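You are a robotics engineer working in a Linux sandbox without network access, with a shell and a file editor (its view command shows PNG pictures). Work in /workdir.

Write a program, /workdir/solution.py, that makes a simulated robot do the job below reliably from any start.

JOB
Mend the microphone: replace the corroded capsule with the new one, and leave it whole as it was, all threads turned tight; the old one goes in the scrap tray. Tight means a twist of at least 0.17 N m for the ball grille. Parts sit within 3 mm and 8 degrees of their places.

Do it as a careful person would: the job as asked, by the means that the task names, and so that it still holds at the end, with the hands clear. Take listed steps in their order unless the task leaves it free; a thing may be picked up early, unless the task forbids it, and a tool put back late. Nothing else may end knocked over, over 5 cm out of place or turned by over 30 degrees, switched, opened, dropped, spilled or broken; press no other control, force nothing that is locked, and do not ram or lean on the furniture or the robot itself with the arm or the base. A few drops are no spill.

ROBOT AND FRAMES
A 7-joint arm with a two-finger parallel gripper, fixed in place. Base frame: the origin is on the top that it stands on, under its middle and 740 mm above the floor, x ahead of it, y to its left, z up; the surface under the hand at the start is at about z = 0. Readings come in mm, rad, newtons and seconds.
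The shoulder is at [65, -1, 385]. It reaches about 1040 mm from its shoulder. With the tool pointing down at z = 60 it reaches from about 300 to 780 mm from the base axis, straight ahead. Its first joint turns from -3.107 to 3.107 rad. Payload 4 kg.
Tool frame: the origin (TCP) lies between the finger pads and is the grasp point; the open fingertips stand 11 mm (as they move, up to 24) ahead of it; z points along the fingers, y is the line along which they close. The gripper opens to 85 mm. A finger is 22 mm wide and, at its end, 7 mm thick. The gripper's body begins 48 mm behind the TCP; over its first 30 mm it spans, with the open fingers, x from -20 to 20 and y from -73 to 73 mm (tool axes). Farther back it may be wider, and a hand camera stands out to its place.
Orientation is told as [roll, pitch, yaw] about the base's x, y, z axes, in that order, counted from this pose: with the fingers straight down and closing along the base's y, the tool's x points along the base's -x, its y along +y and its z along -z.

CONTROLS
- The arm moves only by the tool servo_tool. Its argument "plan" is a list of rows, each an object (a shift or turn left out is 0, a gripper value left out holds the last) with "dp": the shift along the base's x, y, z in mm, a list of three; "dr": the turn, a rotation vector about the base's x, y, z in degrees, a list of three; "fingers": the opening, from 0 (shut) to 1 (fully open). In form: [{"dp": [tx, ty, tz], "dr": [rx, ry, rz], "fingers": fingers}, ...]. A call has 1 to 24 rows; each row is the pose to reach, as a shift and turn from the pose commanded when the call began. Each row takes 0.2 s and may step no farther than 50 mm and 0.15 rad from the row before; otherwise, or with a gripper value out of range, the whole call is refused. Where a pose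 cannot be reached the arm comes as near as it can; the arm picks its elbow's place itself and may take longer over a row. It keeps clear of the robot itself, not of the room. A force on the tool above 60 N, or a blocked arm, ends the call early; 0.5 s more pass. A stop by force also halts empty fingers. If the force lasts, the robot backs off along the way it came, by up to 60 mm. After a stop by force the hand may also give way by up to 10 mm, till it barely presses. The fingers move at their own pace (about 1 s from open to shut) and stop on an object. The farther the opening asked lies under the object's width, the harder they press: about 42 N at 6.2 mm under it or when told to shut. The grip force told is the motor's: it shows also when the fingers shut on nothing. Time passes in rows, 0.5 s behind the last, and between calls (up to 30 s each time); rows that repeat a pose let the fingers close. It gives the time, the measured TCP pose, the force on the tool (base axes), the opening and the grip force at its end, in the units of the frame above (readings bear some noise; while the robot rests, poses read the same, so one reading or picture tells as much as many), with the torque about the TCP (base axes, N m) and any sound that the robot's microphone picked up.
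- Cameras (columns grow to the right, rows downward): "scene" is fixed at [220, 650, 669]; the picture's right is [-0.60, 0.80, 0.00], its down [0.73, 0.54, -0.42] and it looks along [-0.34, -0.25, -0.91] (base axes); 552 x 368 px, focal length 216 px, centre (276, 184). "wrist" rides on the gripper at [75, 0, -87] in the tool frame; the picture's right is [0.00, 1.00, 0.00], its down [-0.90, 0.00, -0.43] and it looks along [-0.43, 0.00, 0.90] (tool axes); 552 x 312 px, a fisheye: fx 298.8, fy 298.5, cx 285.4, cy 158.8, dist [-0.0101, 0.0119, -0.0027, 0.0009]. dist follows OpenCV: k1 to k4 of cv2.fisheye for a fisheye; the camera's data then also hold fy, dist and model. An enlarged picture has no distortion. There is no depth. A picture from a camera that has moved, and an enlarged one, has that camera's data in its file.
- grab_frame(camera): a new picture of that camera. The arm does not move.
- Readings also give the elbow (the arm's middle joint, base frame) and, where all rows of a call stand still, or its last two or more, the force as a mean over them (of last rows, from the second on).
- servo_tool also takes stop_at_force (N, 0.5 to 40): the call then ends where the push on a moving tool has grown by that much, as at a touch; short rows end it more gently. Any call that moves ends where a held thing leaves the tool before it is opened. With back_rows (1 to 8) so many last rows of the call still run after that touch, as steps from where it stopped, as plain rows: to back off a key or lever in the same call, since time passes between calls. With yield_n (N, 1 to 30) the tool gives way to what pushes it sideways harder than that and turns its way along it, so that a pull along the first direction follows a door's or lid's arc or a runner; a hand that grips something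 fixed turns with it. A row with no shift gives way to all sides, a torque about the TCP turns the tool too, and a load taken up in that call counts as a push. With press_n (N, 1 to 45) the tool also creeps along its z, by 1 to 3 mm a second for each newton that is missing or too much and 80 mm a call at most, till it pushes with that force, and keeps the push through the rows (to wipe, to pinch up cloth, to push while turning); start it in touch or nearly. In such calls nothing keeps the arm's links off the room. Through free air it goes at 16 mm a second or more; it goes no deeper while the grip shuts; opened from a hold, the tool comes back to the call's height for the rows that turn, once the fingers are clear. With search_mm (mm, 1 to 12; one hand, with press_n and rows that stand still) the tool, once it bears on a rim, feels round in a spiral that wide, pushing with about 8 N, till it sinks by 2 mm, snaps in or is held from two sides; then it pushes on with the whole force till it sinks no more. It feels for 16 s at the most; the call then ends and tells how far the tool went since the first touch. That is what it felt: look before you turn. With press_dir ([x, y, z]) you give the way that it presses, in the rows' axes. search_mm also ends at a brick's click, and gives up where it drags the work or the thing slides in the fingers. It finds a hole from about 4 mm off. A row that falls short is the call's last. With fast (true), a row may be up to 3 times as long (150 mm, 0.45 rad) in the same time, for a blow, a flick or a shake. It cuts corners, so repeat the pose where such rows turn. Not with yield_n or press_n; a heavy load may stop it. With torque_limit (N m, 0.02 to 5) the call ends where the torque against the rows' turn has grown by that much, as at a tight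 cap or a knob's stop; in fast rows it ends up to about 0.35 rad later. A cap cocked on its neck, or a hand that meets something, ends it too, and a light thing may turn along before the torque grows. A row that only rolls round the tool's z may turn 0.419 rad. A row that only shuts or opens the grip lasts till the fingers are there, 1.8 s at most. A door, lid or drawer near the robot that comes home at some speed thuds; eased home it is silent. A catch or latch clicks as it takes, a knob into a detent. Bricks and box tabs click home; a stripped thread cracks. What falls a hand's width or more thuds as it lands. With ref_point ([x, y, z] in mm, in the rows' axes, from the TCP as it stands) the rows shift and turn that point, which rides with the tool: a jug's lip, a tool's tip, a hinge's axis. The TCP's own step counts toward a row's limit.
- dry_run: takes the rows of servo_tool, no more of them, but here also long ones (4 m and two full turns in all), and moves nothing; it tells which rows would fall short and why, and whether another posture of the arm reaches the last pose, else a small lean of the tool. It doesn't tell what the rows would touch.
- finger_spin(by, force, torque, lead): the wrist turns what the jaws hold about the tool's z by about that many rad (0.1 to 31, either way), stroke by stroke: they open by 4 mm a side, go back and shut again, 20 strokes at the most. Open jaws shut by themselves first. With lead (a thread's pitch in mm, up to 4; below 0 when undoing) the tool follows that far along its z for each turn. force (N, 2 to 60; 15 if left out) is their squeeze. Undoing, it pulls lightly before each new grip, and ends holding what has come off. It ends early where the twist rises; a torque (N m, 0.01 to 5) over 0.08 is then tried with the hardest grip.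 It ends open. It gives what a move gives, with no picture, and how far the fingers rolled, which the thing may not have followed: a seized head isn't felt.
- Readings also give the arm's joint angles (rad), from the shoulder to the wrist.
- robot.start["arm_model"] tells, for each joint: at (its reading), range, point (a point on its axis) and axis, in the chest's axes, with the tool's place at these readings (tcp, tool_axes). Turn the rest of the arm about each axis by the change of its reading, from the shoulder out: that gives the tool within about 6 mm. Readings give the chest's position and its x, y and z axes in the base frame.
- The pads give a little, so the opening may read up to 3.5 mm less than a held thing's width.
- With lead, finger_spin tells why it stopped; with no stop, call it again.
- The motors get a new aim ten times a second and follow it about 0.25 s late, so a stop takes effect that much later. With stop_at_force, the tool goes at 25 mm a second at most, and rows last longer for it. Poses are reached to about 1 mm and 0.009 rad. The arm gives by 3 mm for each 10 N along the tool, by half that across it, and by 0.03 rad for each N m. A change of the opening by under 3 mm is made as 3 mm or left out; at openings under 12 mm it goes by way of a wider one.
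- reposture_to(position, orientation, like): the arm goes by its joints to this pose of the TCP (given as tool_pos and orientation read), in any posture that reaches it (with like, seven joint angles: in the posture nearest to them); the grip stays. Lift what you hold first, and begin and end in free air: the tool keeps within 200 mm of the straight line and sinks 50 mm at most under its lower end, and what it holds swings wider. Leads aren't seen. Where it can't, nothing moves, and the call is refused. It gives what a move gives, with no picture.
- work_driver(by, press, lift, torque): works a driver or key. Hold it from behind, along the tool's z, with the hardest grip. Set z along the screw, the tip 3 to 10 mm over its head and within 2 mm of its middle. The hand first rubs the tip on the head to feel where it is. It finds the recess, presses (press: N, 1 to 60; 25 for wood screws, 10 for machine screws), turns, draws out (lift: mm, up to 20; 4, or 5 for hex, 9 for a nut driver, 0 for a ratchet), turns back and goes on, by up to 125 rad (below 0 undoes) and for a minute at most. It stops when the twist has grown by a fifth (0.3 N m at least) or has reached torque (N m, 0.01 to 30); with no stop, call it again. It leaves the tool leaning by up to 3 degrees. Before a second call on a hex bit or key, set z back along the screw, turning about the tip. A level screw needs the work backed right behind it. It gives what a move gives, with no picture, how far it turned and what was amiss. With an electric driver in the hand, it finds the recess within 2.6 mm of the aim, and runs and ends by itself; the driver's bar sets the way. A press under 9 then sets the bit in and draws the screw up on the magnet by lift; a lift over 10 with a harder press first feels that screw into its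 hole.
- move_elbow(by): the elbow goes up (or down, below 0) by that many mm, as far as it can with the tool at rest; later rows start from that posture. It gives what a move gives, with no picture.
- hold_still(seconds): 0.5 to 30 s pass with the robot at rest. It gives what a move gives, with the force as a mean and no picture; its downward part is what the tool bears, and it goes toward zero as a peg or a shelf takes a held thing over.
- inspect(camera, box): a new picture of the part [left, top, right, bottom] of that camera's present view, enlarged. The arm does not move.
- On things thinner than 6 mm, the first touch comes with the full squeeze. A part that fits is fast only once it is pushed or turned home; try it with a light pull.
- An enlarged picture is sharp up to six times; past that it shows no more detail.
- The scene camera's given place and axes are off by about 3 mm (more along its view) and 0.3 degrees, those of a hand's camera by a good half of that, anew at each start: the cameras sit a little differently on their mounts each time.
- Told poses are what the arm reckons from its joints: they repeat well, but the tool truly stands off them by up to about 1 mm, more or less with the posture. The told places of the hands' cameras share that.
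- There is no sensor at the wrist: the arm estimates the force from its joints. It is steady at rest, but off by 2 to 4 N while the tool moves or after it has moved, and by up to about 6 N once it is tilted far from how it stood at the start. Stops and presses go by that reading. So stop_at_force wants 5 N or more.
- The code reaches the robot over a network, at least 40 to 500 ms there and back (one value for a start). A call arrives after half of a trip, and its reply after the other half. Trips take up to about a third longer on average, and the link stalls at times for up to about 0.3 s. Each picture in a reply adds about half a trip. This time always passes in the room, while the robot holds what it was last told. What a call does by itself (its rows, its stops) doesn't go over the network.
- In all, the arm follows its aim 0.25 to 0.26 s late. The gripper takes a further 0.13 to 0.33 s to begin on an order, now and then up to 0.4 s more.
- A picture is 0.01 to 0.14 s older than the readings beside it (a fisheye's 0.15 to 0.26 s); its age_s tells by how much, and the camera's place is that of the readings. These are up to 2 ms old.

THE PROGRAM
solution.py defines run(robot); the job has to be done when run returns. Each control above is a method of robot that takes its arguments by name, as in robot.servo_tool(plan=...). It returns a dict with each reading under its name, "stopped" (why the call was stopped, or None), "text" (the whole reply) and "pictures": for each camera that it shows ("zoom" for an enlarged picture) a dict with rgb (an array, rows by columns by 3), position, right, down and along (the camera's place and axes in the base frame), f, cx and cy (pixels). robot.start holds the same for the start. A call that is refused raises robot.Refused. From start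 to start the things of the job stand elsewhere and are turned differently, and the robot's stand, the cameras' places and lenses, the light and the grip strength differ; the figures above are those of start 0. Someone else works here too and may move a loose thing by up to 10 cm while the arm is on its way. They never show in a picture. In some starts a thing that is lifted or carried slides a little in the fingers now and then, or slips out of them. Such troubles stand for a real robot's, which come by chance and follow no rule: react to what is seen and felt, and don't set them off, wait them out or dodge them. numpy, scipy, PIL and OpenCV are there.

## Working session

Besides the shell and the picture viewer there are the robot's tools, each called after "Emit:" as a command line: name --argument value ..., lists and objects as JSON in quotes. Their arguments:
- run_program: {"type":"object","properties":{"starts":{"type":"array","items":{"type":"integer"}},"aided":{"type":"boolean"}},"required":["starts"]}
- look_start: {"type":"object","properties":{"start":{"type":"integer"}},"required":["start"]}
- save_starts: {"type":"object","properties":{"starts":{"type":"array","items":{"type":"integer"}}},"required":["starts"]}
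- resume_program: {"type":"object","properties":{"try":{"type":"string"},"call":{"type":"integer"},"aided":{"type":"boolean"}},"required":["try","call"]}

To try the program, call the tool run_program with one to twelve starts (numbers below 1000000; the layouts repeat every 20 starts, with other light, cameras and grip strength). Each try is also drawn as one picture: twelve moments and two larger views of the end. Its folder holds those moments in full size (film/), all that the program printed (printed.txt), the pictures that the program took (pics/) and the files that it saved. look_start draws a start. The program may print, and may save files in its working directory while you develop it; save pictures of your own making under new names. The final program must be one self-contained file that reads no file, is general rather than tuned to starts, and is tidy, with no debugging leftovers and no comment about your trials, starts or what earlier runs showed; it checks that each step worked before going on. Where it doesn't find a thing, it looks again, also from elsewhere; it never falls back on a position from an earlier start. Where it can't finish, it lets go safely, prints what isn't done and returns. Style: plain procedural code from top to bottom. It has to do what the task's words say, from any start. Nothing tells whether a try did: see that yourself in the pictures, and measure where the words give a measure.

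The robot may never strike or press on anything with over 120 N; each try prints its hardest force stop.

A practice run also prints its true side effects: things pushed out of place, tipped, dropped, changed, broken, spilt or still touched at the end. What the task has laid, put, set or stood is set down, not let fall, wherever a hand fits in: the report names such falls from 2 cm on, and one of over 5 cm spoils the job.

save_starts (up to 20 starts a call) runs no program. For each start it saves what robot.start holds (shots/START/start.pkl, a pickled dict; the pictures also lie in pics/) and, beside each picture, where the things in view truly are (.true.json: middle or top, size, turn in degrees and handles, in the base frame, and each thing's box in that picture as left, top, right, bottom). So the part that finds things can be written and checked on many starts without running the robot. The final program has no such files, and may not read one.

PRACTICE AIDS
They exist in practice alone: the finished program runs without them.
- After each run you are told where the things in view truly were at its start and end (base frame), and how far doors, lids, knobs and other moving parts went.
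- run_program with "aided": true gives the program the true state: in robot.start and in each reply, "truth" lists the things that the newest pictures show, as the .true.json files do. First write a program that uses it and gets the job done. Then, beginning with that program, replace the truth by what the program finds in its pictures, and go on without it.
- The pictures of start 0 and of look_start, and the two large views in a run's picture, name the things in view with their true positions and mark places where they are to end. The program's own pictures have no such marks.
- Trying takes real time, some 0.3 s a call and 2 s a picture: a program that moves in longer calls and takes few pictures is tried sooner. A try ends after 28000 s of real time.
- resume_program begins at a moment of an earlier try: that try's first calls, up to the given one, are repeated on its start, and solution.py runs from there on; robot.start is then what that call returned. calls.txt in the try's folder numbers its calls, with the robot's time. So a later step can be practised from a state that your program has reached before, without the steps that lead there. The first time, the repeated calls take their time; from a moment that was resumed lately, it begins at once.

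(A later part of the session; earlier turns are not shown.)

Emit:
run_program --starts '[1,2,3,4,5,6,7,8,9]' --aided true

```text
start 1: the program ran to its end; ended at 858 s after 478 calls; force stops 0; side effects: none; picture: runs/031_start1/film.png
truly, at the start (base frame, mm): new capsule middle [698.0, 198.0, 12.0], turned 115.0 degrees; ball grille middle [580.0, 0.0, 145.0], turned 0.0 degrees; scrap tray top [487.0, 170.0, 4.0], turned -155.0 degrees; leaflet middle [598.0, 353.0, 133.0], turned -1.0 degrees; scrap tray middle [487.0, 170.0, 11.0], turned -155.0 degrees
truly, at the end (base frame, mm): ball grille middle [580.0, 0.0, 145.0], turned -83.0 degrees; corroded capsule middle [482.0, 168.0, 23.0], turned 13.0 degrees; scrap tray top [487.0, 170.0, 4.0], turned -155.0 degrees; scrap tray middle [487.0, 170.0, 11.0], turned -155.0 degrees; leaflet middle [598.0, 353.0, 133.0], turned -1.0 degrees
.4 ('seen-belief', array([-0.2,  0. , -1.1]), 'turn -0.0') ('true-belief', array([-2.8, -0.1, -0.1]), 'tilt', 0, 0)
#415 t677 bring_over [] q [ 0.1  1.1 -0.1  1.3  0.1  0.8 -0.1]
   held#418 filter w 30.4 ('seen-belief', array([-0.3, -0.1,  0. ]), 'turn 0.0') ('true-belief', array([-2.8, -0.3,  1.2]), 'tilt', 0, 0)
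   seated#419 new capsule [581.8  -0.7 131. ] tilt 0.0 sh 0.94 | true ([580.0, 0.0, 131.0], 0)
   held#421 filter w 30.4 ('seen-belief', array([ 0.2, -0. ,  0.8]), 'turn -0.0') ('true-belief', array([-2.6, -0.2,  2.1]), 'tilt', 0, 0)
   held#425 filter w 31.6 ('seen-belief', array([-0.1, -0. , -2.3]), 'turn -0.0') ('true-belief', array([-2.6, -0.2, -0.7]), 'tilt', 0, 2)
   sink over 1.5 [582.4  -1.2 160.5] [2.8, 0.4, 0.5]
   top#430 filter [581.8  -1.2 144.4] tilt 0.2 sh 1.00 | true ([580.0, -1.0, 143.0], 0)
#430 t693 pick_up ['grille'] q [-0.   0.7 -0.   1.5  0.   0.9 -0. ]
   grip grille straight (-43, 0, 70.0, 2.5, np.float64(1.1)) bearing -13
   rest#435 grille [ 622.2 -125.4   27. ] tilt 0.0 sh 0.89 | true ([621.0, -125.0, 27.0], 0)
   held#442 grille w 51.5 ('seen-belief', array([-0.8, -0.1, -0.6]), 'turn 0.0') ('true-belief', array([-2.4,  1. ,  0.3]), 'tilt', 0, 0)
#443 t712 bring_over [] q [-0.2  1.   0.1  1.4 -0.1  0.7 -0.4]
   held#446 grille w 51.1 ('seen-belief', array([-0.9, -0.1,  1.5]), 'turn 0.0') ('true-belief', array([-2. ,  0.2,  2.6]), 'tilt', 0, 1)
   seated#447 filter [581.2  -1.4 143. ] tilt 0.0 sh 0.98 | true ([580.0, -1.0, 143.0], 0)
   held#449 grille w 51.1 ('seen-belief', array([-0.8, -0.2, -0.5]), 'turn 0.0') ('true-belief', array([-2.8, -0.4,  0.1]), 'tilt', 0, 0)
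   held#453 grille w 51.1 ('seen-belief', array([-1.2, -0.2, -0.3]), 'turn 0.0') ('true-belief', array([-2.9, -0.5,  0.5]), 'tilt', 0, 0)
   sink over 3.5 [583.1  -0.5 152.5] [1.4, -1.4, 0.7]
   top#458 grille [581.4  -0.4 148.9] tilt 0.7 sh 0.93 | true ([580.0, 0.0, 148.0], 0)
   top#461 grille [581.   -0.5 148.7] tilt 0.7 sh 0.94 | true ([580.0, 0.0, 148.0], 0)
#465 t740 screw_on [] q [-0.   0.8 -0.1  1.6  0.   0.8 -0. ]
   #466 t794 finger_spin  |  10.996 [580.5, -0.2, 149.7] [1.8, -1.1, 1.9] 74.5
   #467 t841 finger_spin the twist at the wrist rose to the torque asked for |  7.522 [580.5, -0.2, 149.3] [3.1, 0.0, 0.4] 74.5
   twist 0.59
   top#476 grille [581.4  -0.5 146. ] tilt 0.5 sh 0.98 | true ([580.0, 0.0, 145.0], 0)
The grille holds a twist of 0.59 N m.
#476 t855 withdraw [] q [ 0.   0.7  0.   1.5 -0.   0.9  0. ]
The microphone is mended.
cpu 51

start 2: the program ran to its end; ended at 573 s after 261 calls; force stops 0; side effects: none; picture: runs/031_start2/film.png
truly, at the start (base frame, mm): new capsule middle [478.0, 108.0, 12.0], turned -50.0 degrees; ball grille middle [509.0, 226.0, 145.0], turned -135.0 degrees; scrap tray top [661.0, 243.0, 4.0], turned -54.0 degrees; leaflet middle [732.0, 11.0, 133.0], turned -145.0 degrees
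truly, at the end (base frame, mm): ball grille middle [509.0, 226.0, 145.0], turned 72.0 degrees; corroded capsule middle [661.0, 244.0, 23.0], turned -142.0 degrees; scrap tray top [661.0, 244.0, 4.0], turned -54.0 degrees; scrap tray middle [661.0, 244.0, 11.0], turned -54.0 degrees; leaflet middle [732.0, 11.0, 133.0], turned -145.0 degrees
 w 30.8 ('seen-belief', array([-1.5,  0.8,  0.8]), 'turn -0.0') ('true-belief', array([-2.2,  1. ,  0.1]), 'tilt', 0, 0)
#195 t384 bring_over [] q [ 0.3  1.   0.2  1.5 -0.2  0.6  0.2]
   held#198 filter w 30.8 ('seen-belief', array([-1.7,  0.8,  1.1]), 'turn -0.0') ('true-belief', array([-2.5,  0.7,  0.5]), 'tilt', 0, 0)
   seated#199 new capsule [510.5 227.1 131. ] tilt 0.0 sh 0.94 | true ([509.0, 226.0, 131.0], 0)
   held#201 filter w 30.8 ('seen-belief', array([-1.4,  0.8,  0.7]), 'turn -0.0') ('true-belief', array([-2.8,  1.1, -0.2]), 'tilt', 0, 0)
   held#207 filter w 32.1 ('seen-belief', array([-1.6,  0.8,  0.6]), 'turn -0.0') ('true-belief', array([-3.3,  0.6,  0.4]), 'tilt', 0, 1)
   sink over 0.4 [511.8 229.  158. ] [1.1, -0.3, 2.3]
   top#212 filter [510.8 227.5 143.4] tilt 0.1 sh 1.00 | true ([509.0, 226.0, 143.0], 0)
#212 t404 pick_up ['grille'] q [ 0.6  0.7  0.1  1.6 -0.1  0.9  0.1]
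   grip grille straight (42, 0, 70.0, 2.5, 0.8) bearing 42
   rest#217 grille [445.1 342.7  27. ] tilt 0.0 sh 0.95 | true ([445.0, 342.0, 27.0], 0)
   held#224 grille w 50.0 ('seen-belief', array([-1.4,  0.5,  0.7]), 'turn 0.0') ('true-belief', array([-2.6,  0.5, -0.1]), 'tilt', 0, 0)
#225 t423 bring_over [] q [ 0.8  1.   0.1  1.6 -0.1  0.6  0.1]
   held#228 grille w 50.0 ('seen-belief', array([-1.3,  0.7,  0.3]), 'turn 0.0') ('true-belief', array([-2.3,  0.6,  0.1]), 'tilt', 0, 0)
   seated#229 filter [510.4 227.4 143. ] tilt 0.0 sh 1.00 | true ([509.0, 226.0, 143.0], 0)
   held#231 grille w 50.0 ('seen-belief', array([-1.3,  0.8,  0.3]), 'turn 0.0') ('true-belief', array([-1.4,  0.7, -0.1]), 'tilt', 0, 0)
   held#237 grille w 50.0 ('seen-belief', array([-1.4,  0.6,  0.5]), 'turn 0.0') ('true-belief', array([-2.4,  1.1,  0.1]), 'tilt', 0, 0)
   sink over 3.1 [510.3 227.9 150.7] [0.5, -0.3, 0.8]
   top#242 grille [509.7 226.7 147.6] tilt 0.7 sh 0.99 | true ([509.0, 226.0, 148.0], 0)
   top#245 grille [509.7 226.7 147.7] tilt 0.7 sh 0.98 | true ([509.0, 226.0, 148.0], 0)
#249 t455 screw_on [] q [ 0.5  0.8  0.1  1.6 -0.1  0.8  0.1]
   #250 t511 finger_spin  |  10.996 [508.9, 226.2, 148.6] [0.0, 0.2, 0.6] 74.1
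   #251 t557 finger_spin the twist at the wrist rose to the torque asked for |  7.54 [509.2, 226.7, 147.2] [0.1, 0.2, -0.2] 74.1
   twist 0.51
   top#259 grille [509.7 226.8 144.3] tilt 0.6 sh 0.98 | true ([509.0, 226.0, 145.0], 0)
The grille holds a twist of 0.51 N m.
#259 t570 withdraw [] q [ 0.4  0.7 -0.   1.6  0.   0.9 -0. ]
The microphone is mended.
cpu 23

start 3: the program ran to its end; ended at 752 s after 351 calls; force stops 0; side effects: none; picture: runs/031_start3/film.png
truly, at the start (base frame, mm): new capsule middle [208.0, 463.0, 12.0], turned 63.0 degrees; ball grille middle [100.0, 570.0, 145.0], turned -90.0 degrees; scrap tray top [231.0, 577.0, 4.0], turned -22.0 degrees
truly, at the end (base frame, mm): ball grille middle [100.0, 570.0, 145.0], turned 158.0 degrees; corroded capsule middle [230.0, 572.0, 23.0], turned -102.0 degrees; scrap tray top [232.0, 578.0, 4.0], turned -22.0 degrees; scrap tray middle [232.0, 578.0, 11.0], turned -22.0 degrees; leaflet middle [439.0, 649.0, 133.0], turned -87.0 degrees
  1.9  0.7  0.5 -0.7]
   held#289 filter w 30.9 ('seen-belief', array([-1.1,  0.2,  1. ]), 'turn -0.0') ('true-belief', array([-0.9, -0.8,  0. ]), 'tilt', 0, 0)
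   seated#290 new capsule [101.6 570.5 131. ] tilt 0.0 sh 0.91 | true ([100.0, 570.0, 131.0], 0)
   held#292 filter w 30.9 ('seen-belief', array([-1. ,  0.2,  0.9]), 'turn -0.0') ('true-belief', array([-1.1, -1.4,  0.1]), 'tilt', 0, 0)
   #297 t569 servo_tool stopped in row 4: the held thing left the tool; the commanded pose is now the measured one |   [101.4, 570.1, 163.9] [1.9, 2.5, 1.7] 31.5
   held#299 filter w 32.4 ('seen-belief', array([-0.1,  0.2, -1. ]), 'turn 0.0') ('true-belief', array([ 0.1, -1.3, -1.4]), 'tilt', 1, 4)
   sink over 0.3 [101.3 571.2 156.7] [1.3, -1.1, 2.1]
   top#305 filter [101.8 571.3 144.2] tilt 0.4 sh 1.00 | true ([100.0, 570.0, 143.0], 0)
#305 t577 pick_up ['grille'] q [ 1.4  0.8 -0.2  1.3  0.2  1.  -0.1]
   grip grille straight (38, 0, 70.0, 2.5, 1.4) bearing 98
   rest#310 grille [-23.1 564.5  27. ] tilt 0.0 sh 0.86 | true ([-24.0, 564.0, 27.0], 0)
   held#315 grille w 51.3 ('seen-belief', array([-0.7,  0.2, -0.4]), 'turn 0.0') ('true-belief', array([-2.3, -0. , -0.3]), 'tilt', 0, 0)
#316 t594 bring_over [] q [ 1.7  1.   0.   1.4 -0.   0.7 -1. ]
   held#319 grille w 50.7 ('seen-belief', array([-0.7,  0.2, -0.4]), 'turn 0.0') ('true-belief', array([-1.2, -0.9, -0. ]), 'tilt', 0, 0)
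   seated#320 filter [102.  570.5 143. ] tilt 0.0 sh 1.00 | true ([100.0, 570.0, 143.0], 0)
   held#322 grille w 50.7 ('seen-belief', array([-0.7,  0.2, -0.3]), 'turn 0.0') ('true-belief', array([-1.1, -1.4, -0.5]), 'tilt', 0, 0)
   held#326 grille w 50.1 ('seen-belief', array([-0.9,  0.1,  0.3]), 'turn 0.0') ('true-belief', array([-1.3, -1.1,  0.6]), 'tilt', 0, 0)
   sink over 3.6 [101.2 571.  150.8] [0.0, 0.6, -0.2]
   top#331 grille [101.4 570.2 148.3] tilt 0.6 sh 0.98 | true ([100.0, 570.0, 148.0], 0)
   top#334 grille [101.4 570.1 148.4] tilt 0.6 sh 0.98 | true ([100.0, 570.0, 148.0], 0)
#338 t624 screw_on [] q [ 1.4  0.9 -0.2  1.3  0.2  0.9 -0.1]
   #339 t683 finger_spin  |  10.996 [100.8, 569.5, 150.4] [2.8, 1.0, -0.9] 74.1
   #340 t738 finger_spin the twist at the wrist rose to the torque asked for |  7.854 [101.0, 569.8, 150.0] [2.8, 0.3, 0.0] 74.1
   twist 0.56
   top#349 grille [101.5 570.  145.3] tilt 0.5 sh 0.97 | true ([100.0, 570.0, 145.0], 0)
The grille holds a twist of 0.56 N m.
#349 t749 withdraw [] q [ 1.4  0.8 -0.2  1.3  0.2  1.  -0.1]
The microphone is mended.
cpu 56

start 4: the program ran to its end; ended at 599 s after 265 calls; force stops 0; side effects: none; picture: runs/031_start4/film.png
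truly, at the start (base frame, mm): new capsule middle [263.0, 434.0, 12.0], turned 91.0 degrees; ball grille middle [150.0, 570.0, 145.0], turned -90.0 degrees; scrap tray top [242.0, 732.0, 4.0], turned -77.0 degrees
truly, at the end (base frame, mm): ball grille middle [150.0, 570.0, 145.0], turned 96.0 degrees; corroded capsule middle [244.0, 738.0, 23.0], turned -95.0 degrees; scrap tray top [242.0, 733.0, 4.0], turned -77.0 degrees; scrap tray middle [242.0, 733.0, 11.0], turned -77.0 degrees; leaflet middle [513.0, 470.0, 133.0], turned -104.0 degrees
w 30.8 ('seen-belief', array([-1.5,  0.8,  0.3]), 'turn 0.0') ('true-belief', array([-3.2,  0.3, -0.6]), 'tilt', 0, 0)
#197 t405 bring_over [] q [ 1.2  1.1 -0.   1.2  0.   0.8 -0. ]
   held#200 filter w 30.8 ('seen-belief', array([-1.6,  0.9,  0.5]), 'turn -0.0') ('true-belief', array([-2.5,  0.5, -0.1]), 'tilt', 0, 0)
   seated#201 new capsule [151.1 572.1 131. ] tilt 0.0 sh 0.92 | true ([150.0, 570.0, 131.0], 0)
   held#203 filter w 30.8 ('seen-belief', array([-1.4,  0.9,  0.4]), 'turn -0.0') ('true-belief', array([-3.4,  0.4, -0.9]), 'tilt', 0, 0)
   held#209 filter w 32.1 ('seen-belief', array([-1.3,  0.9,  0.5]), 'turn -0.0') ('true-belief', array([-3.7,  0.1,  0.3]), 'tilt', 0, 1)
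   sink over 0.3 [150.5 573.6 157.6] [0.3, -0.5, 2.4]
   top#214 filter [151.8 571.9 143.8] tilt 0.3 sh 1.00 | true ([150.0, 570.0, 143.0], 0)
#214 t426 pick_up ['grille'] q [ 1.4  0.8 -0.   1.3  0.   1.1 -0. ]
   grip grille straight (93, 0, 70.0, 2.5, 0.8) bearing 93
   rest#219 grille [ 26.2 567.5  27. ] tilt 0.0 sh 0.90 | true ([25.0, 566.0, 27.0], 0)
   held#226 grille w 50.0 ('seen-belief', array([-1.3,  0.7,  0.6]), 'turn 0.0') ('true-belief', array([-2.5,  0.2, -0.3]), 'tilt', 0, 0)
#227 t446 bring_over [] q [ 1.6  1.  -0.1  1.4  0.1  0.7 -0.1]
   held#230 grille w 50.0 ('seen-belief', array([-1. ,  0.8,  0.2]), 'turn 0.0') ('true-belief', array([-1.6,  0.2, -0.4]), 'tilt', 0, 0)
   seated#231 filter [151.8 571.7 143. ] tilt 0.0 sh 1.00 | true ([150.0, 570.0, 143.0], 0)
   held#233 grille w 50.0 ('seen-belief', array([-1. ,  0.8,  0.2]), 'turn 0.0') ('true-belief', array([-2.3, -0.3, -0.4]), 'tilt', 0, 0)
   held#239 grille w 50.0 ('seen-belief', array([-1.3,  0.8,  0.4]), 'turn 0.0') ('true-belief', array([-2.5,  0.3, -0.2]), 'tilt', 0, 0)
   sink over 2.8 [150.2 572.9 150. ] [1.0, -3.0, 0.7]
   top#244 grille [150.7 571.1 147.1] tilt 0.9 sh 0.95 | true ([150.0, 570.0, 148.0], 0)
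   top#247 grille [150.9 571.1 147.4] tilt 0.9 sh 0.94 | true ([150.0, 570.0, 148.0], 0)
#253 t481 screw_on [] q [ 1.4  0.9 -0.1  1.3  0.1  0.9 -0. ]
   #254 t536 finger_spin  |  10.996 [150.6, 570.5, 149.6] [0.9, -0.3, 0.0] 74.0
   #255 t582 finger_spin the twist at the wrist rose to the torque asked for |  7.365 [150.5, 570.6, 149.8] [1.3, -1.1, -0.2] 74.0
   twist 0.47
   top#263 grille [151.  571.  144.3] tilt 0.9 sh 0.94 | true ([150.0, 570.0, 145.0], 0)
The grille holds a twist of 0.47 N m.
#263 t595 withdraw [] q [ 1.3  0.8 -0.2  1.3  0.2  1.1 -0.1]
The microphone is mended.
cpu 27

start 5: the program ran to its end; ended at 570 s after 288 calls; force stops 0; side effects: none; picture: runs/031_start5/film.png
truly, at the start (base frame, mm): new capsule middle [227.0, 508.0, 12.0], turned -158.0 degrees; ball grille middle [150.0, 520.0, 145.0], turned -90.0 degrees; scrap tray top [210.0, 665.0, 4.0], turned -102.0 degrees; scrap tray middle [210.0, 665.0, 11.0], turned -102.0 degrees
truly, at the end (base frame, mm): ball grille middle [150.0, 520.0, 145.0], turned 124.0 degrees; corroded capsule middle [211.0, 663.0, 23.0], turned -93.0 degrees; scrap tray top [211.0, 665.0, 4.0], turned -102.0 degrees; scrap tray middle [211.0, 665.0, 11.0], turned -102.0 degrees; leaflet middle [467.0, 402.0, 133.0], turned -106.0 degrees
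30.7 ('seen-belief', array([-0.8, -0.3,  1.1]), 'turn 0.0') ('true-belief', array([-1.1, -2.1,  0.1]), 'tilt', 0, 0)
#216 t385 bring_over [] q [ 1.5  1.2 -0.2  1.1  0.2  0.9 -0.1]
   held#219 filter w 30.7 ('seen-belief', array([-0.9, -0.3,  1.3]), 'turn 0.0') ('true-belief', array([-1. , -1.7,  0.2]), 'tilt', 0, 0)
   seated#220 new capsule [151.5 520.2 131. ] tilt 0.0 sh 0.95 | true ([150.0, 520.0, 131.0], 0)
   held#222 filter w 30.5 ('seen-belief', array([-0.2, -0.3,  0.7]), 'turn 0.0') ('true-belief', array([-0.9, -2.3,  0.6]), 'tilt', 0, 0)
   held#227 filter w 30.5 ('seen-belief', array([-0.8, -0.6,  0.9]), 'turn 0.0') ('true-belief', array([-0.8, -2.1, -0.1]), 'tilt', 0, 0)
   sink over -0.1 [152.2 520.2 157.5] [-2.0, 0.8, -0.7]
   top#232 filter [151.7 520.4 143.5] tilt 0.3 sh 1.00 | true ([150.0, 520.0, 143.0], 0)
#232 t402 pick_up ['grille'] q [ 1.3  0.7 -0.2  1.5  0.2  1.  -0.1]
   grip grille straight (94, 0, 70.0, 2.5, 0.8) bearing 94
   rest#237 grille [ 27.3 514.6  27. ] tilt 0.0 sh 0.92 | true ([26.0, 515.0, 27.0], 0)
   held#244 grille w 49.9 ('seen-belief', array([-0.7, -0.3,  0.7]), 'turn 0.0') ('true-belief', array([-0.1, -1.8, -0.1]), 'tilt', 0, 0)
#245 t420 bring_over [] q [ 1.5  1.  -0.2  1.6  0.3  0.6 -0.2]
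   held#248 grille w 49.9 ('seen-belief', array([-0.8, -0.4,  0.8]), 'turn 0.0') ('true-belief', array([-0.7, -2. , -0.3]), 'tilt', 0, 0)
   seated#249 filter [151.7 519.7 143. ] tilt 0.0 sh 1.00 | true ([150.0, 520.0, 143.0], 0)
   held#251 grille w 49.9 ('seen-belief', array([-0.8, -0.3,  0.9]), 'turn 0.0') ('true-belief', array([-0.7, -1.3,  0.2]), 'tilt', 0, 0)
   held#257 grille w 49.9 ('seen-belief', array([-0.8, -0.3,  1. ]), 'turn 0.0') ('true-belief', array([-0.5, -1.5,  0.2]), 'tilt', 0, 0)
   sink over 3.2 [151.4 519.5 150. ] [-0.1, -0.4, 0.0]
   top#262 grille [151.3 519.2 146.9] tilt 0.6 sh 0.98 | true ([150.0, 520.0, 148.0], 0)
   top#265 grille [151.2 519.1 146.9] tilt 0.6 sh 0.98 | true ([150.0, 520.0, 148.0], 0)
#271 t451 screw_on [] q [ 1.3  0.8 -0.2  1.5  0.2  0.8 -0.2]
   #272 t503 finger_spin  |  10.996 [151.2, 519.5, 148.0] [-1.3, -0.5, -0.5] 73.7
   #273 t550 finger_spin the twist at the wrist rose to the torque asked for |  7.365 [151.0, 519.2, 148.5] [-0.9, 0.2, -1.0] 73.7
   twist 0.88
   top#286 grille [151.3 519.4 144. ] tilt 0.5 sh 0.97 | true ([150.0, 520.0, 145.0], 0)
The grille holds a twist of 0.88 N m.
#286 t567 withdraw [] q [ 1.2  0.7 -0.2  1.5  0.2  1.  -0.1]
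The microphone is mended.
cpu 27

start 6: the program ran to its end; ended at 949 s after 449 calls; force stops 0; side effects: none; picture: runs/031_start6/film.png
truly, at the start (base frame, mm): new capsule middle [56.0, 493.0, 12.0], turned 16.0 degrees; ball grille middle [200.0, 570.0, 145.0], turned -90.0 degrees; scrap tray top [306.0, 437.0, 4.0], turned 150.0 degrees; leaflet middle [568.0, 504.0, 133.0], turned -87.0 degrees; scrap tray middle [306.0, 437.0, 11.0], turned 150.0 degrees
truly, at the end (base frame, mm): ball grille middle [200.0, 570.0, 145.0], turned 30.0 degrees; corroded capsule middle [306.0, 437.0, 23.0], turned -106.0 degrees; scrap tray top [306.0, 437.0, 4.0], turned 150.0 degrees; scrap tray middle [306.0, 437.0, 11.0], turned 150.0 degrees; leaflet middle [568.0, 504.0, 133.0], turned -87.0 degrees
een-belief', array([ 0.1, -0.5,  0.7]), 'turn 0.0') ('true-belief', array([ 0.1, -1.9,  0.3]), 'tilt', 0, 0)
#382 t740 bring_over [] q [ 1.1  1.2 -0.2  1.   0.2  0.9 -0.1]
   held#385 filter w 30.9 ('seen-belief', array([ 0.3, -0.7,  0.5]), 'turn 0.0') ('true-belief', array([-0.2, -0.8,  0.7]), 'tilt', 0, 0)
   seated#386 new capsule [200.3 570.1 131. ] tilt 0.0 sh 0.95 | true ([200.0, 570.0, 131.0], 0)
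   held#388 filter w 30.9 ('seen-belief', array([ 0.4, -0.7,  0.4]), 'turn 0.0') ('true-belief', array([-0.4, -1.4, -0.2]), 'tilt', 0, 0)
   held#394 filter w 30.9 ('seen-belief', array([ 0.7, -0.7, -0.2]), 'turn 0.0') ('true-belief', array([ 0. , -1. ,  0.1]), 'tilt', 0, 0)
   sink over 0.1 [201.1 570.5 156.6] [-1.4, 1.5, 1.4]
   top#399 filter [200.7 570.2 143.9] tilt 0.3 sh 1.00 | true ([200.0, 570.0, 143.0], 0)
#399 t764 pick_up ['grille'] q [ 1.2  0.9 -0.3  1.2  0.2  1.1 -0.1]
   grip grille straight (149, 0, 70.0, 2.5, np.float64(1.4)) bearing 89
   rest#404 grille [ 75.2 609.4  27. ] tilt 0.0 sh 0.94 | true ([75.0, 610.0, 27.0], 0)
   held#411 grille w 50.1 ('seen-belief', array([ 0.5, -0.7,  0.3]), 'turn 0.0') ('true-belief', array([ 0.7, -0.4,  0. ]), 'tilt', 0, 0)
#412 t788 bring_over [] q [ 1.3  1.2 -0.5  1.2  0.5  0.9  0.7]
   held#415 grille w 50.1 ('seen-belief', array([ 0.6, -0.7,  0.3]), 'turn 0.0') ('true-belief', array([ 0.8, -0.7, -0.2]), 'tilt', 0, 0)
   seated#416 filter [200.5 569.8 143. ] tilt 0.0 sh 1.00 | true ([200.0, 570.0, 143.0], 0)
   held#418 grille w 50.1 ('seen-belief', array([ 0.5, -0.7,  0.4]), 'turn 0.0') ('true-belief', array([ 1. , -1.2, -0.2]), 'tilt', 0, 0)
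   held#424 grille w 50.1 ('seen-belief', array([ 0.4, -0.7,  0.4]), 'turn 0.0') ('true-belief', array([ 0.3, -1. ,  0.4]), 'tilt', 0, 0)
   sink over 3.4 [201.1 570.4 151.3] [-1.1, -0.1, -0.3]
   top#429 grille [200.4 569.5 147.9] tilt 0.6 sh 0.95 | true ([200.0, 570.0, 148.0], 0)
   top#432 grille [200.3 569.9 147.8] tilt 0.6 sh 0.96 | true ([200.0, 570.0, 148.0], 0)
#436 t828 screw_on [] q [ 1.2  0.9 -0.3  1.3  0.3  1.  -0.2]
   #437 t883 finger_spin  |  10.996 [199.5, 570.2, 148.7] [0.8, 0.0, 0.6] 73.5
   #438 t929 finger_spin the twist at the wrist rose to the torque asked for |  7.348 [200.1, 570.5, 148.3] [0.0, -0.4, 1.3] 74.1
   twist 0.52
   top#447 grille [200.1 569.7 144.8] tilt 0.4 sh 0.96 | true ([200.0, 570.0, 145.0], 0)
The grille holds a twist of 0.52 N m.
#447 t945 withdraw [] q [ 1.2  0.8 -0.2  1.2  0.2  1.1 -0.1]
The microphone is mended.
cpu 55

start 7: the program ran to its end; ended at 534 s after 256 calls; force stops 0; side effects: none; picture: runs/031_start7/film.png
truly, at the start (base frame, mm): new capsule middle [126.0, 548.0, 12.0], turned 10.0 degrees; ball grille middle [200.0, 570.0, 145.0], turned -90.0 degrees; scrap tray top [253.0, 424.0, 4.0], turned 43.0 degrees
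truly, at the end (base frame, mm): ball grille middle [200.0, 570.0, 145.0], turned 121.0 degrees; corroded capsule middle [252.0, 423.0, 23.0], turned -102.0 degrees; scrap tray top [253.0, 424.0, 4.0], turned 43.0 degrees; scrap tray middle [253.0, 424.0, 11.0], turned 43.0 degrees; leaflet middle [537.0, 502.0, 133.0], turned -87.0 degrees
.3 ('seen-belief', array([ 0.1, -0.7, -0.3]), 'turn 0.0') ('true-belief', array([ 0.4, -1.2, -0. ]), 'tilt', 0, 0)
#190 t356 bring_over [] q [ 1.5  1.1 -0.1  1.2  0.2  0.8 -0.1]
   held#193 filter w 31.3 ('seen-belief', array([ 0. , -0.7, -0.2]), 'turn -0.0') ('true-belief', array([ 0.1, -1.9, -0.5]), 'tilt', 0, 0)
   seated#194 new capsule [201.2 569.7 131. ] tilt 0.0 sh 0.93 | true ([200.0, 570.0, 131.0], 0)
   held#196 filter w 31.3 ('seen-belief', array([ 0.2, -0.7, -0.4]), 'turn -0.0') ('true-belief', array([-0.4, -2.1, -0.7]), 'tilt', 0, 0)
   held#202 filter w 31.3 ('seen-belief', array([ 0.3, -0.7, -0.8]), 'turn -0.0') ('true-belief', array([-0. , -2.4, -0.4]), 'tilt', 0, 0)
   sink over -0.4 [202.4 569.6 156.4] [-2.7, -0.4, 0.5]
   top#207 filter [200.9 570.2 144.1] tilt 0.2 sh 1.00 | true ([200.0, 570.0, 143.0], 0)
#207 t374 pick_up ['grille'] q [ 1.3  0.8 -0.1  1.2  0.1  1.1 -0.1]
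   grip grille straight (64, 0, 70.0, 2.5, 0.8) bearing 64
   rest#212 grille [330.8 564.7  27. ] tilt 0.0 sh 0.91 | true ([330.0, 565.0, 27.0], 0)
   held#217 grille w 50.0 ('seen-belief', array([-0.9, -0.7, -0.5]), 'turn 0.0') ('true-belief', array([-0.6, -2.3, -0.2]), 'tilt', 0, 0)
#218 t390 bring_over [] q [ 1.1  1.1 -0.1  1.1  0.1  0.9 -0. ]
   held#221 grille w 50.0 ('seen-belief', array([-0.9, -0.7, -0.6]), 'turn 0.0') ('true-belief', array([-0.8, -1.6, -0.5]), 'tilt', 0, 0)
   seated#222 filter [201.2 569.4 143. ] tilt 0.0 sh 1.00 | true ([200.0, 570.0, 143.0], 0)
   held#224 grille w 49.6 ('seen-belief', array([-1. , -0.7, -3.7]), 'turn 0.0') ('true-belief', array([-0.6, -2. , -3.2]), 'tilt', 0, 0)
   held#230 grille w 50.0 ('seen-belief', array([-0.7, -0.7,  0.1]), 'turn 0.0') ('true-belief', array([-0.2, -1.5,  0.5]), 'tilt', 0, 0)
   sink over 2.6 [201.5 569.6 147.8] [-0.1, 1.1, 0.5]
   top#235 grille [200.6 569.2 148.2] tilt 0.8 sh 0.97 | true ([200.0, 570.0, 148.0], 0)
   top#238 grille [200.7 569.5 148.3] tilt 0.8 sh 0.97 | true ([200.0, 570.0, 148.0], 0)
#242 t417 screw_on [] q [ 1.3  0.9 -0.1  1.3  0.1  0.9 -0.1]
   #243 t471 finger_spin  |  10.996 [200.3, 569.5, 150.2] [-0.2, 0.7, -2.0] 73.4
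   #244 t517 finger_spin the twist at the wrist rose to the torque asked for |  7.365 [200.3, 568.7, 149.4] [-0.6, 0.9, -0.5] 73.4
   twist 0.53
   top#254 grille [200.3 569.2 145. ] tilt 0.7 sh 0.97 | true ([200.0, 570.0, 145.0], 0)
The grille holds a twist of 0.53 N m.
#254 t531 withdraw [] q [ 1.2  0.8 -0.2  1.2  0.2  1.1 -0.1]
The microphone is mended.
cpu 25

start 8: the program ran to its end; ended at 562 s after 250 calls; force stops 0; side effects: none; picture: runs/031_start8/film.png
truly, at the start (base frame, mm): new capsule middle [317.0, 497.0, 12.0], turned 92.0 degrees; ball grille middle [150.0, 570.0, 145.0], turned -90.0 degrees; scrap tray top [254.0, 655.0, 4.0], turned 1.0 degrees; leaflet middle [542.0, 481.0, 133.0], turned -96.0 degrees
truly, at the end (base frame, mm): ball grille middle [150.0, 570.0, 145.0], turned 94.0 degrees; corroded capsule middle [254.0, 654.0, 23.0], turned -97.0 degrees; scrap tray top [255.0, 655.0, 4.0], turned 1.0 degrees; scrap tray middle [255.0, 655.0, 11.0], turned 1.0 degrees
1.3  0.2  0.8 -0.1]
   held#188 filter w 30.7 ('seen-belief', array([-1.8,  0.2,  0.7]), 'turn -0.0') ('true-belief', array([-1.5, -0.1, -0.7]), 'tilt', 0, 0)
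   seated#189 new capsule [150.  570.7 131. ] tilt 0.0 sh 0.95 | true ([150.0, 570.0, 131.0], 0)
   held#191 filter w 30.7 ('seen-belief', array([-1.7,  0.2,  0.6]), 'turn -0.0') ('true-belief', array([-2.1, -0.4, -0.4]), 'tilt', 0, 0)
   #196 t382 servo_tool stopped in row 5: the held thing left the tool; the commanded pose is now the measured one |   [149.9, 570.7, 161.3] [-1.9, 2.3, 0.2] 31.6
   held#197 filter w 31.6 ('seen-belief', array([-0.8,  0.1, -2.9]), 'turn -0.0') ('true-belief', array([-2.1, -0.5, -3. ]), 'tilt', 0, 0)
   sink over 6.4 [150.8 571.7 161.3] [-1.9, 2.3, 0.2]
   top#202 filter [150.3 570.6 143.4] tilt 0.3 sh 1.00 | true ([150.0, 570.0, 143.0], 0)
#202 t388 pick_up ['grille'] q [ 1.3  0.8 -0.2  1.3  0.2  1.1 -0.1]
   grip grille straight (94, 0, 70.0, 2.5, 0.8) bearing 94
   rest#207 grille [ 26.1 566.9  27. ] tilt 0.0 sh 0.88 | true ([26.0, 567.0, 27.0], 0)
   held#212 grille w 49.9 ('seen-belief', array([-1.8,  0. ,  1.6]), 'turn 0.0') ('true-belief', array([-0.9,  0.5,  0.1]), 'tilt', 0, 0)
#213 t406 bring_over [] q [ 1.5  1.  -0.2  1.4  0.3  0.7 -0.2]
   held#216 grille w 49.9 ('seen-belief', array([-1.2,  0.1,  0.3]), 'turn 0.0') ('true-belief', array([-0.9, -0.3, -0. ]), 'tilt', 0, 0)
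   seated#217 filter [150.4 570.2 143. ] tilt 0.0 sh 1.00 | true ([150.0, 570.0, 143.0], 0)
   held#219 grille w 49.9 ('seen-belief', array([-1.2,  0.1,  0.4]), 'turn 0.0') ('true-belief', array([-1. , -0.1, -0.2]), 'tilt', 0, 0)
   held#224 grille w 49.9 ('seen-belief', array([-1.4,  0.2,  0.4]), 'turn 0.0') ('true-belief', array([-1.1,  0.2,  0. ]), 'tilt', 0, 0)
   sink over 3.7 [150.  571.6 150.3] [0.0, 1.2, 0.9]
   top#229 grille [149.9 569.7 147.4] tilt 0.7 sh 0.97 | true ([150.0, 570.0, 148.0], 0)
   top#232 grille [149.9 569.7 147.2] tilt 0.7 sh 0.98 | true ([150.0, 570.0, 148.0], 0)
#238 t438 screw_on [] q [ 1.3  0.9 -0.2  1.3  0.2  0.9 -0.1]
   #239 t493 finger_spin  |  10.996 [149.1, 569.9, 148.1] [-0.5, 0.5, -0.4] 73.7
   #240 t549 finger_spin the twist at the wrist rose to the torque asked for |  7.871 [149.0, 569.8, 146.5] [0.7, 0.3, -1.1] 73.9
   twist 0.50
   top#248 grille [150.  569.9 144.8] tilt 0.5 sh 0.97 | true ([150.0, 570.0, 145.0], 0)
The grille holds a twist of 0.50 N m.
#248 t559 withdraw [] q [ 1.3  0.8 -0.3  1.3  0.2  1.1 -0.2]
The microphone is mended.
cpu 23

start 9: the program ran to its end; ended at 573 s after 266 calls; force stops 0; side effects: none; picture: runs/031_start9/film.png
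truly, at the start (base frame, mm): new capsule middle [191.0, 660.0, 12.0], turned -7.0 degrees; ball grille middle [100.0, 570.0, 145.0], turned -90.0 degrees; scrap tray top [125.0, 826.0, 4.0], turned -122.0 degrees
truly, at the end (base frame, mm): ball grille middle [100.0, 570.0, 145.0], turned 94.0 degrees; corroded capsule middle [121.0, 794.0, 16.0], turned -7.0 degrees; scrap tray top [125.0, 827.0, 4.0], turned -122.0 degrees; scrap tray middle [125.0, 827.0, 11.0], turned -122.0 degrees
over [] q [ 1.2  1.1 -0.1  1.4  0.1  0.7 -0.1]
   held#199 filter w 28.9 ('seen-belief', array([ 1. , -0. ,  1.3]), 'turn 0.0') ('true-belief', array([1.5, 1.1, 0.1]), 'tilt', 0, 1)
   seated#200 new capsule [ 99.  570.3 131. ] tilt 0.0 sh 0.93 | true ([100.0, 570.0, 131.0], 0)
   held#202 filter w 28.9 ('seen-belief', array([ 1. , -0. ,  1.3]), 'turn 0.0') ('true-belief', array([1. , 0.6, 0.3]), 'tilt', 0, 0)
   #208 t391 servo_tool stopped in row 4: the held thing left the tool; the commanded pose is now the measured one |   [99.4, 570.0, 156.8] [0.2, 0.8, 1.5] 32.0
   held#209 filter w 32.0 ('seen-belief', array([ 1.8,  0.1, -0.5]), 'turn -0.0') ('true-belief', array([ 0.5,  0.7, -0.4]), 'tilt', 0, 0)
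   sink over 0.3 [ 98.1 569.3 157.1] [0.2, 0.8, 1.5]
   top#214 filter [ 98.7 570.8 143.5] tilt 0.3 sh 1.00 | true ([99.0, 570.0, 143.0], 0)
#214 t396 pick_up ['grille'] q [ 1.4  0.8 -0.1  1.3  0.1  1.  -0.1]
   grip grille straight (99, 0, 70.0, 2.5, 0.8) bearing 99
   rest#219 grille [-27.6 536.1  27. ] tilt 0.0 sh 0.93 | true ([-27.0, 536.0, 27.0], 0)
   held#226 grille w 51.2 ('seen-belief', array([ 0.2, -0.2,  2.1]), 'turn 0.0') ('true-belief', array([0.7, 1. , 0.2]), 'tilt', 0, 0)
#227 t414 bring_over [] q [ 1.6  1.  -0.2  1.5  0.2  0.7 -0.2]
   held#230 grille w 51.2 ('seen-belief', array([ 0.9, -0.1,  0.7]), 'turn 0.0') ('true-belief', array([1.4, 0.6, 0.7]), 'tilt', 0, 1)
   seated#231 filter [ 98.6 570.2 143. ] tilt 0.0 sh 1.00 | true ([99.0, 570.0, 143.0], 0)
   held#233 grille w 51.2 ('seen-belief', array([ 0.8, -0.1,  0.8]), 'turn 0.0') ('true-belief', array([1.1, 0.9, 0.4]), 'tilt', 0, 0)
   held#239 grille w 51.2 ('seen-belief', array([ 1. , -0.1,  0.8]), 'turn 0.0') ('true-belief', array([1.1, 0.9, 0.2]), 'tilt', 0, 0)
   sink over 3.2 [ 99.  569.3 150.5] [0.5, 1.3, 2.0]
   top#244 grille [ 99.  569.8 147.4] tilt 0.6 sh 0.95 | true ([100.0, 570.0, 148.0], 0)
   top#247 grille [ 98.9 569.9 147.4] tilt 0.6 sh 0.96 | true ([100.0, 570.0, 148.0], 0)
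#253 t446 screw_on [] q [ 1.4  0.9 -0.1  1.4  0.1  0.9 -0.1]
   #254 t503 finger_spin  |  10.996 [99.7, 569.9, 149.4] [1.5, -0.1, 1.5] 74.4
   #255 t560 finger_spin the twist at the wrist rose to the torque asked for |  7.854 [100.1, 570.2, 148.9] [0.4, 0.0, 0.3] 74.9
   twist 0.48
   top#264 grille [ 99.1 569.7 144.5] tilt 0.5 sh 0.98 | true ([100.0, 570.0, 145.0], 0)
The grille holds a twist of 0.48 N m.
#264 t570 withdraw [] q [ 1.4  0.8 -0.2  1.3  0.2  1.  -0.1]
The microphone is mended.
cpu 24
```

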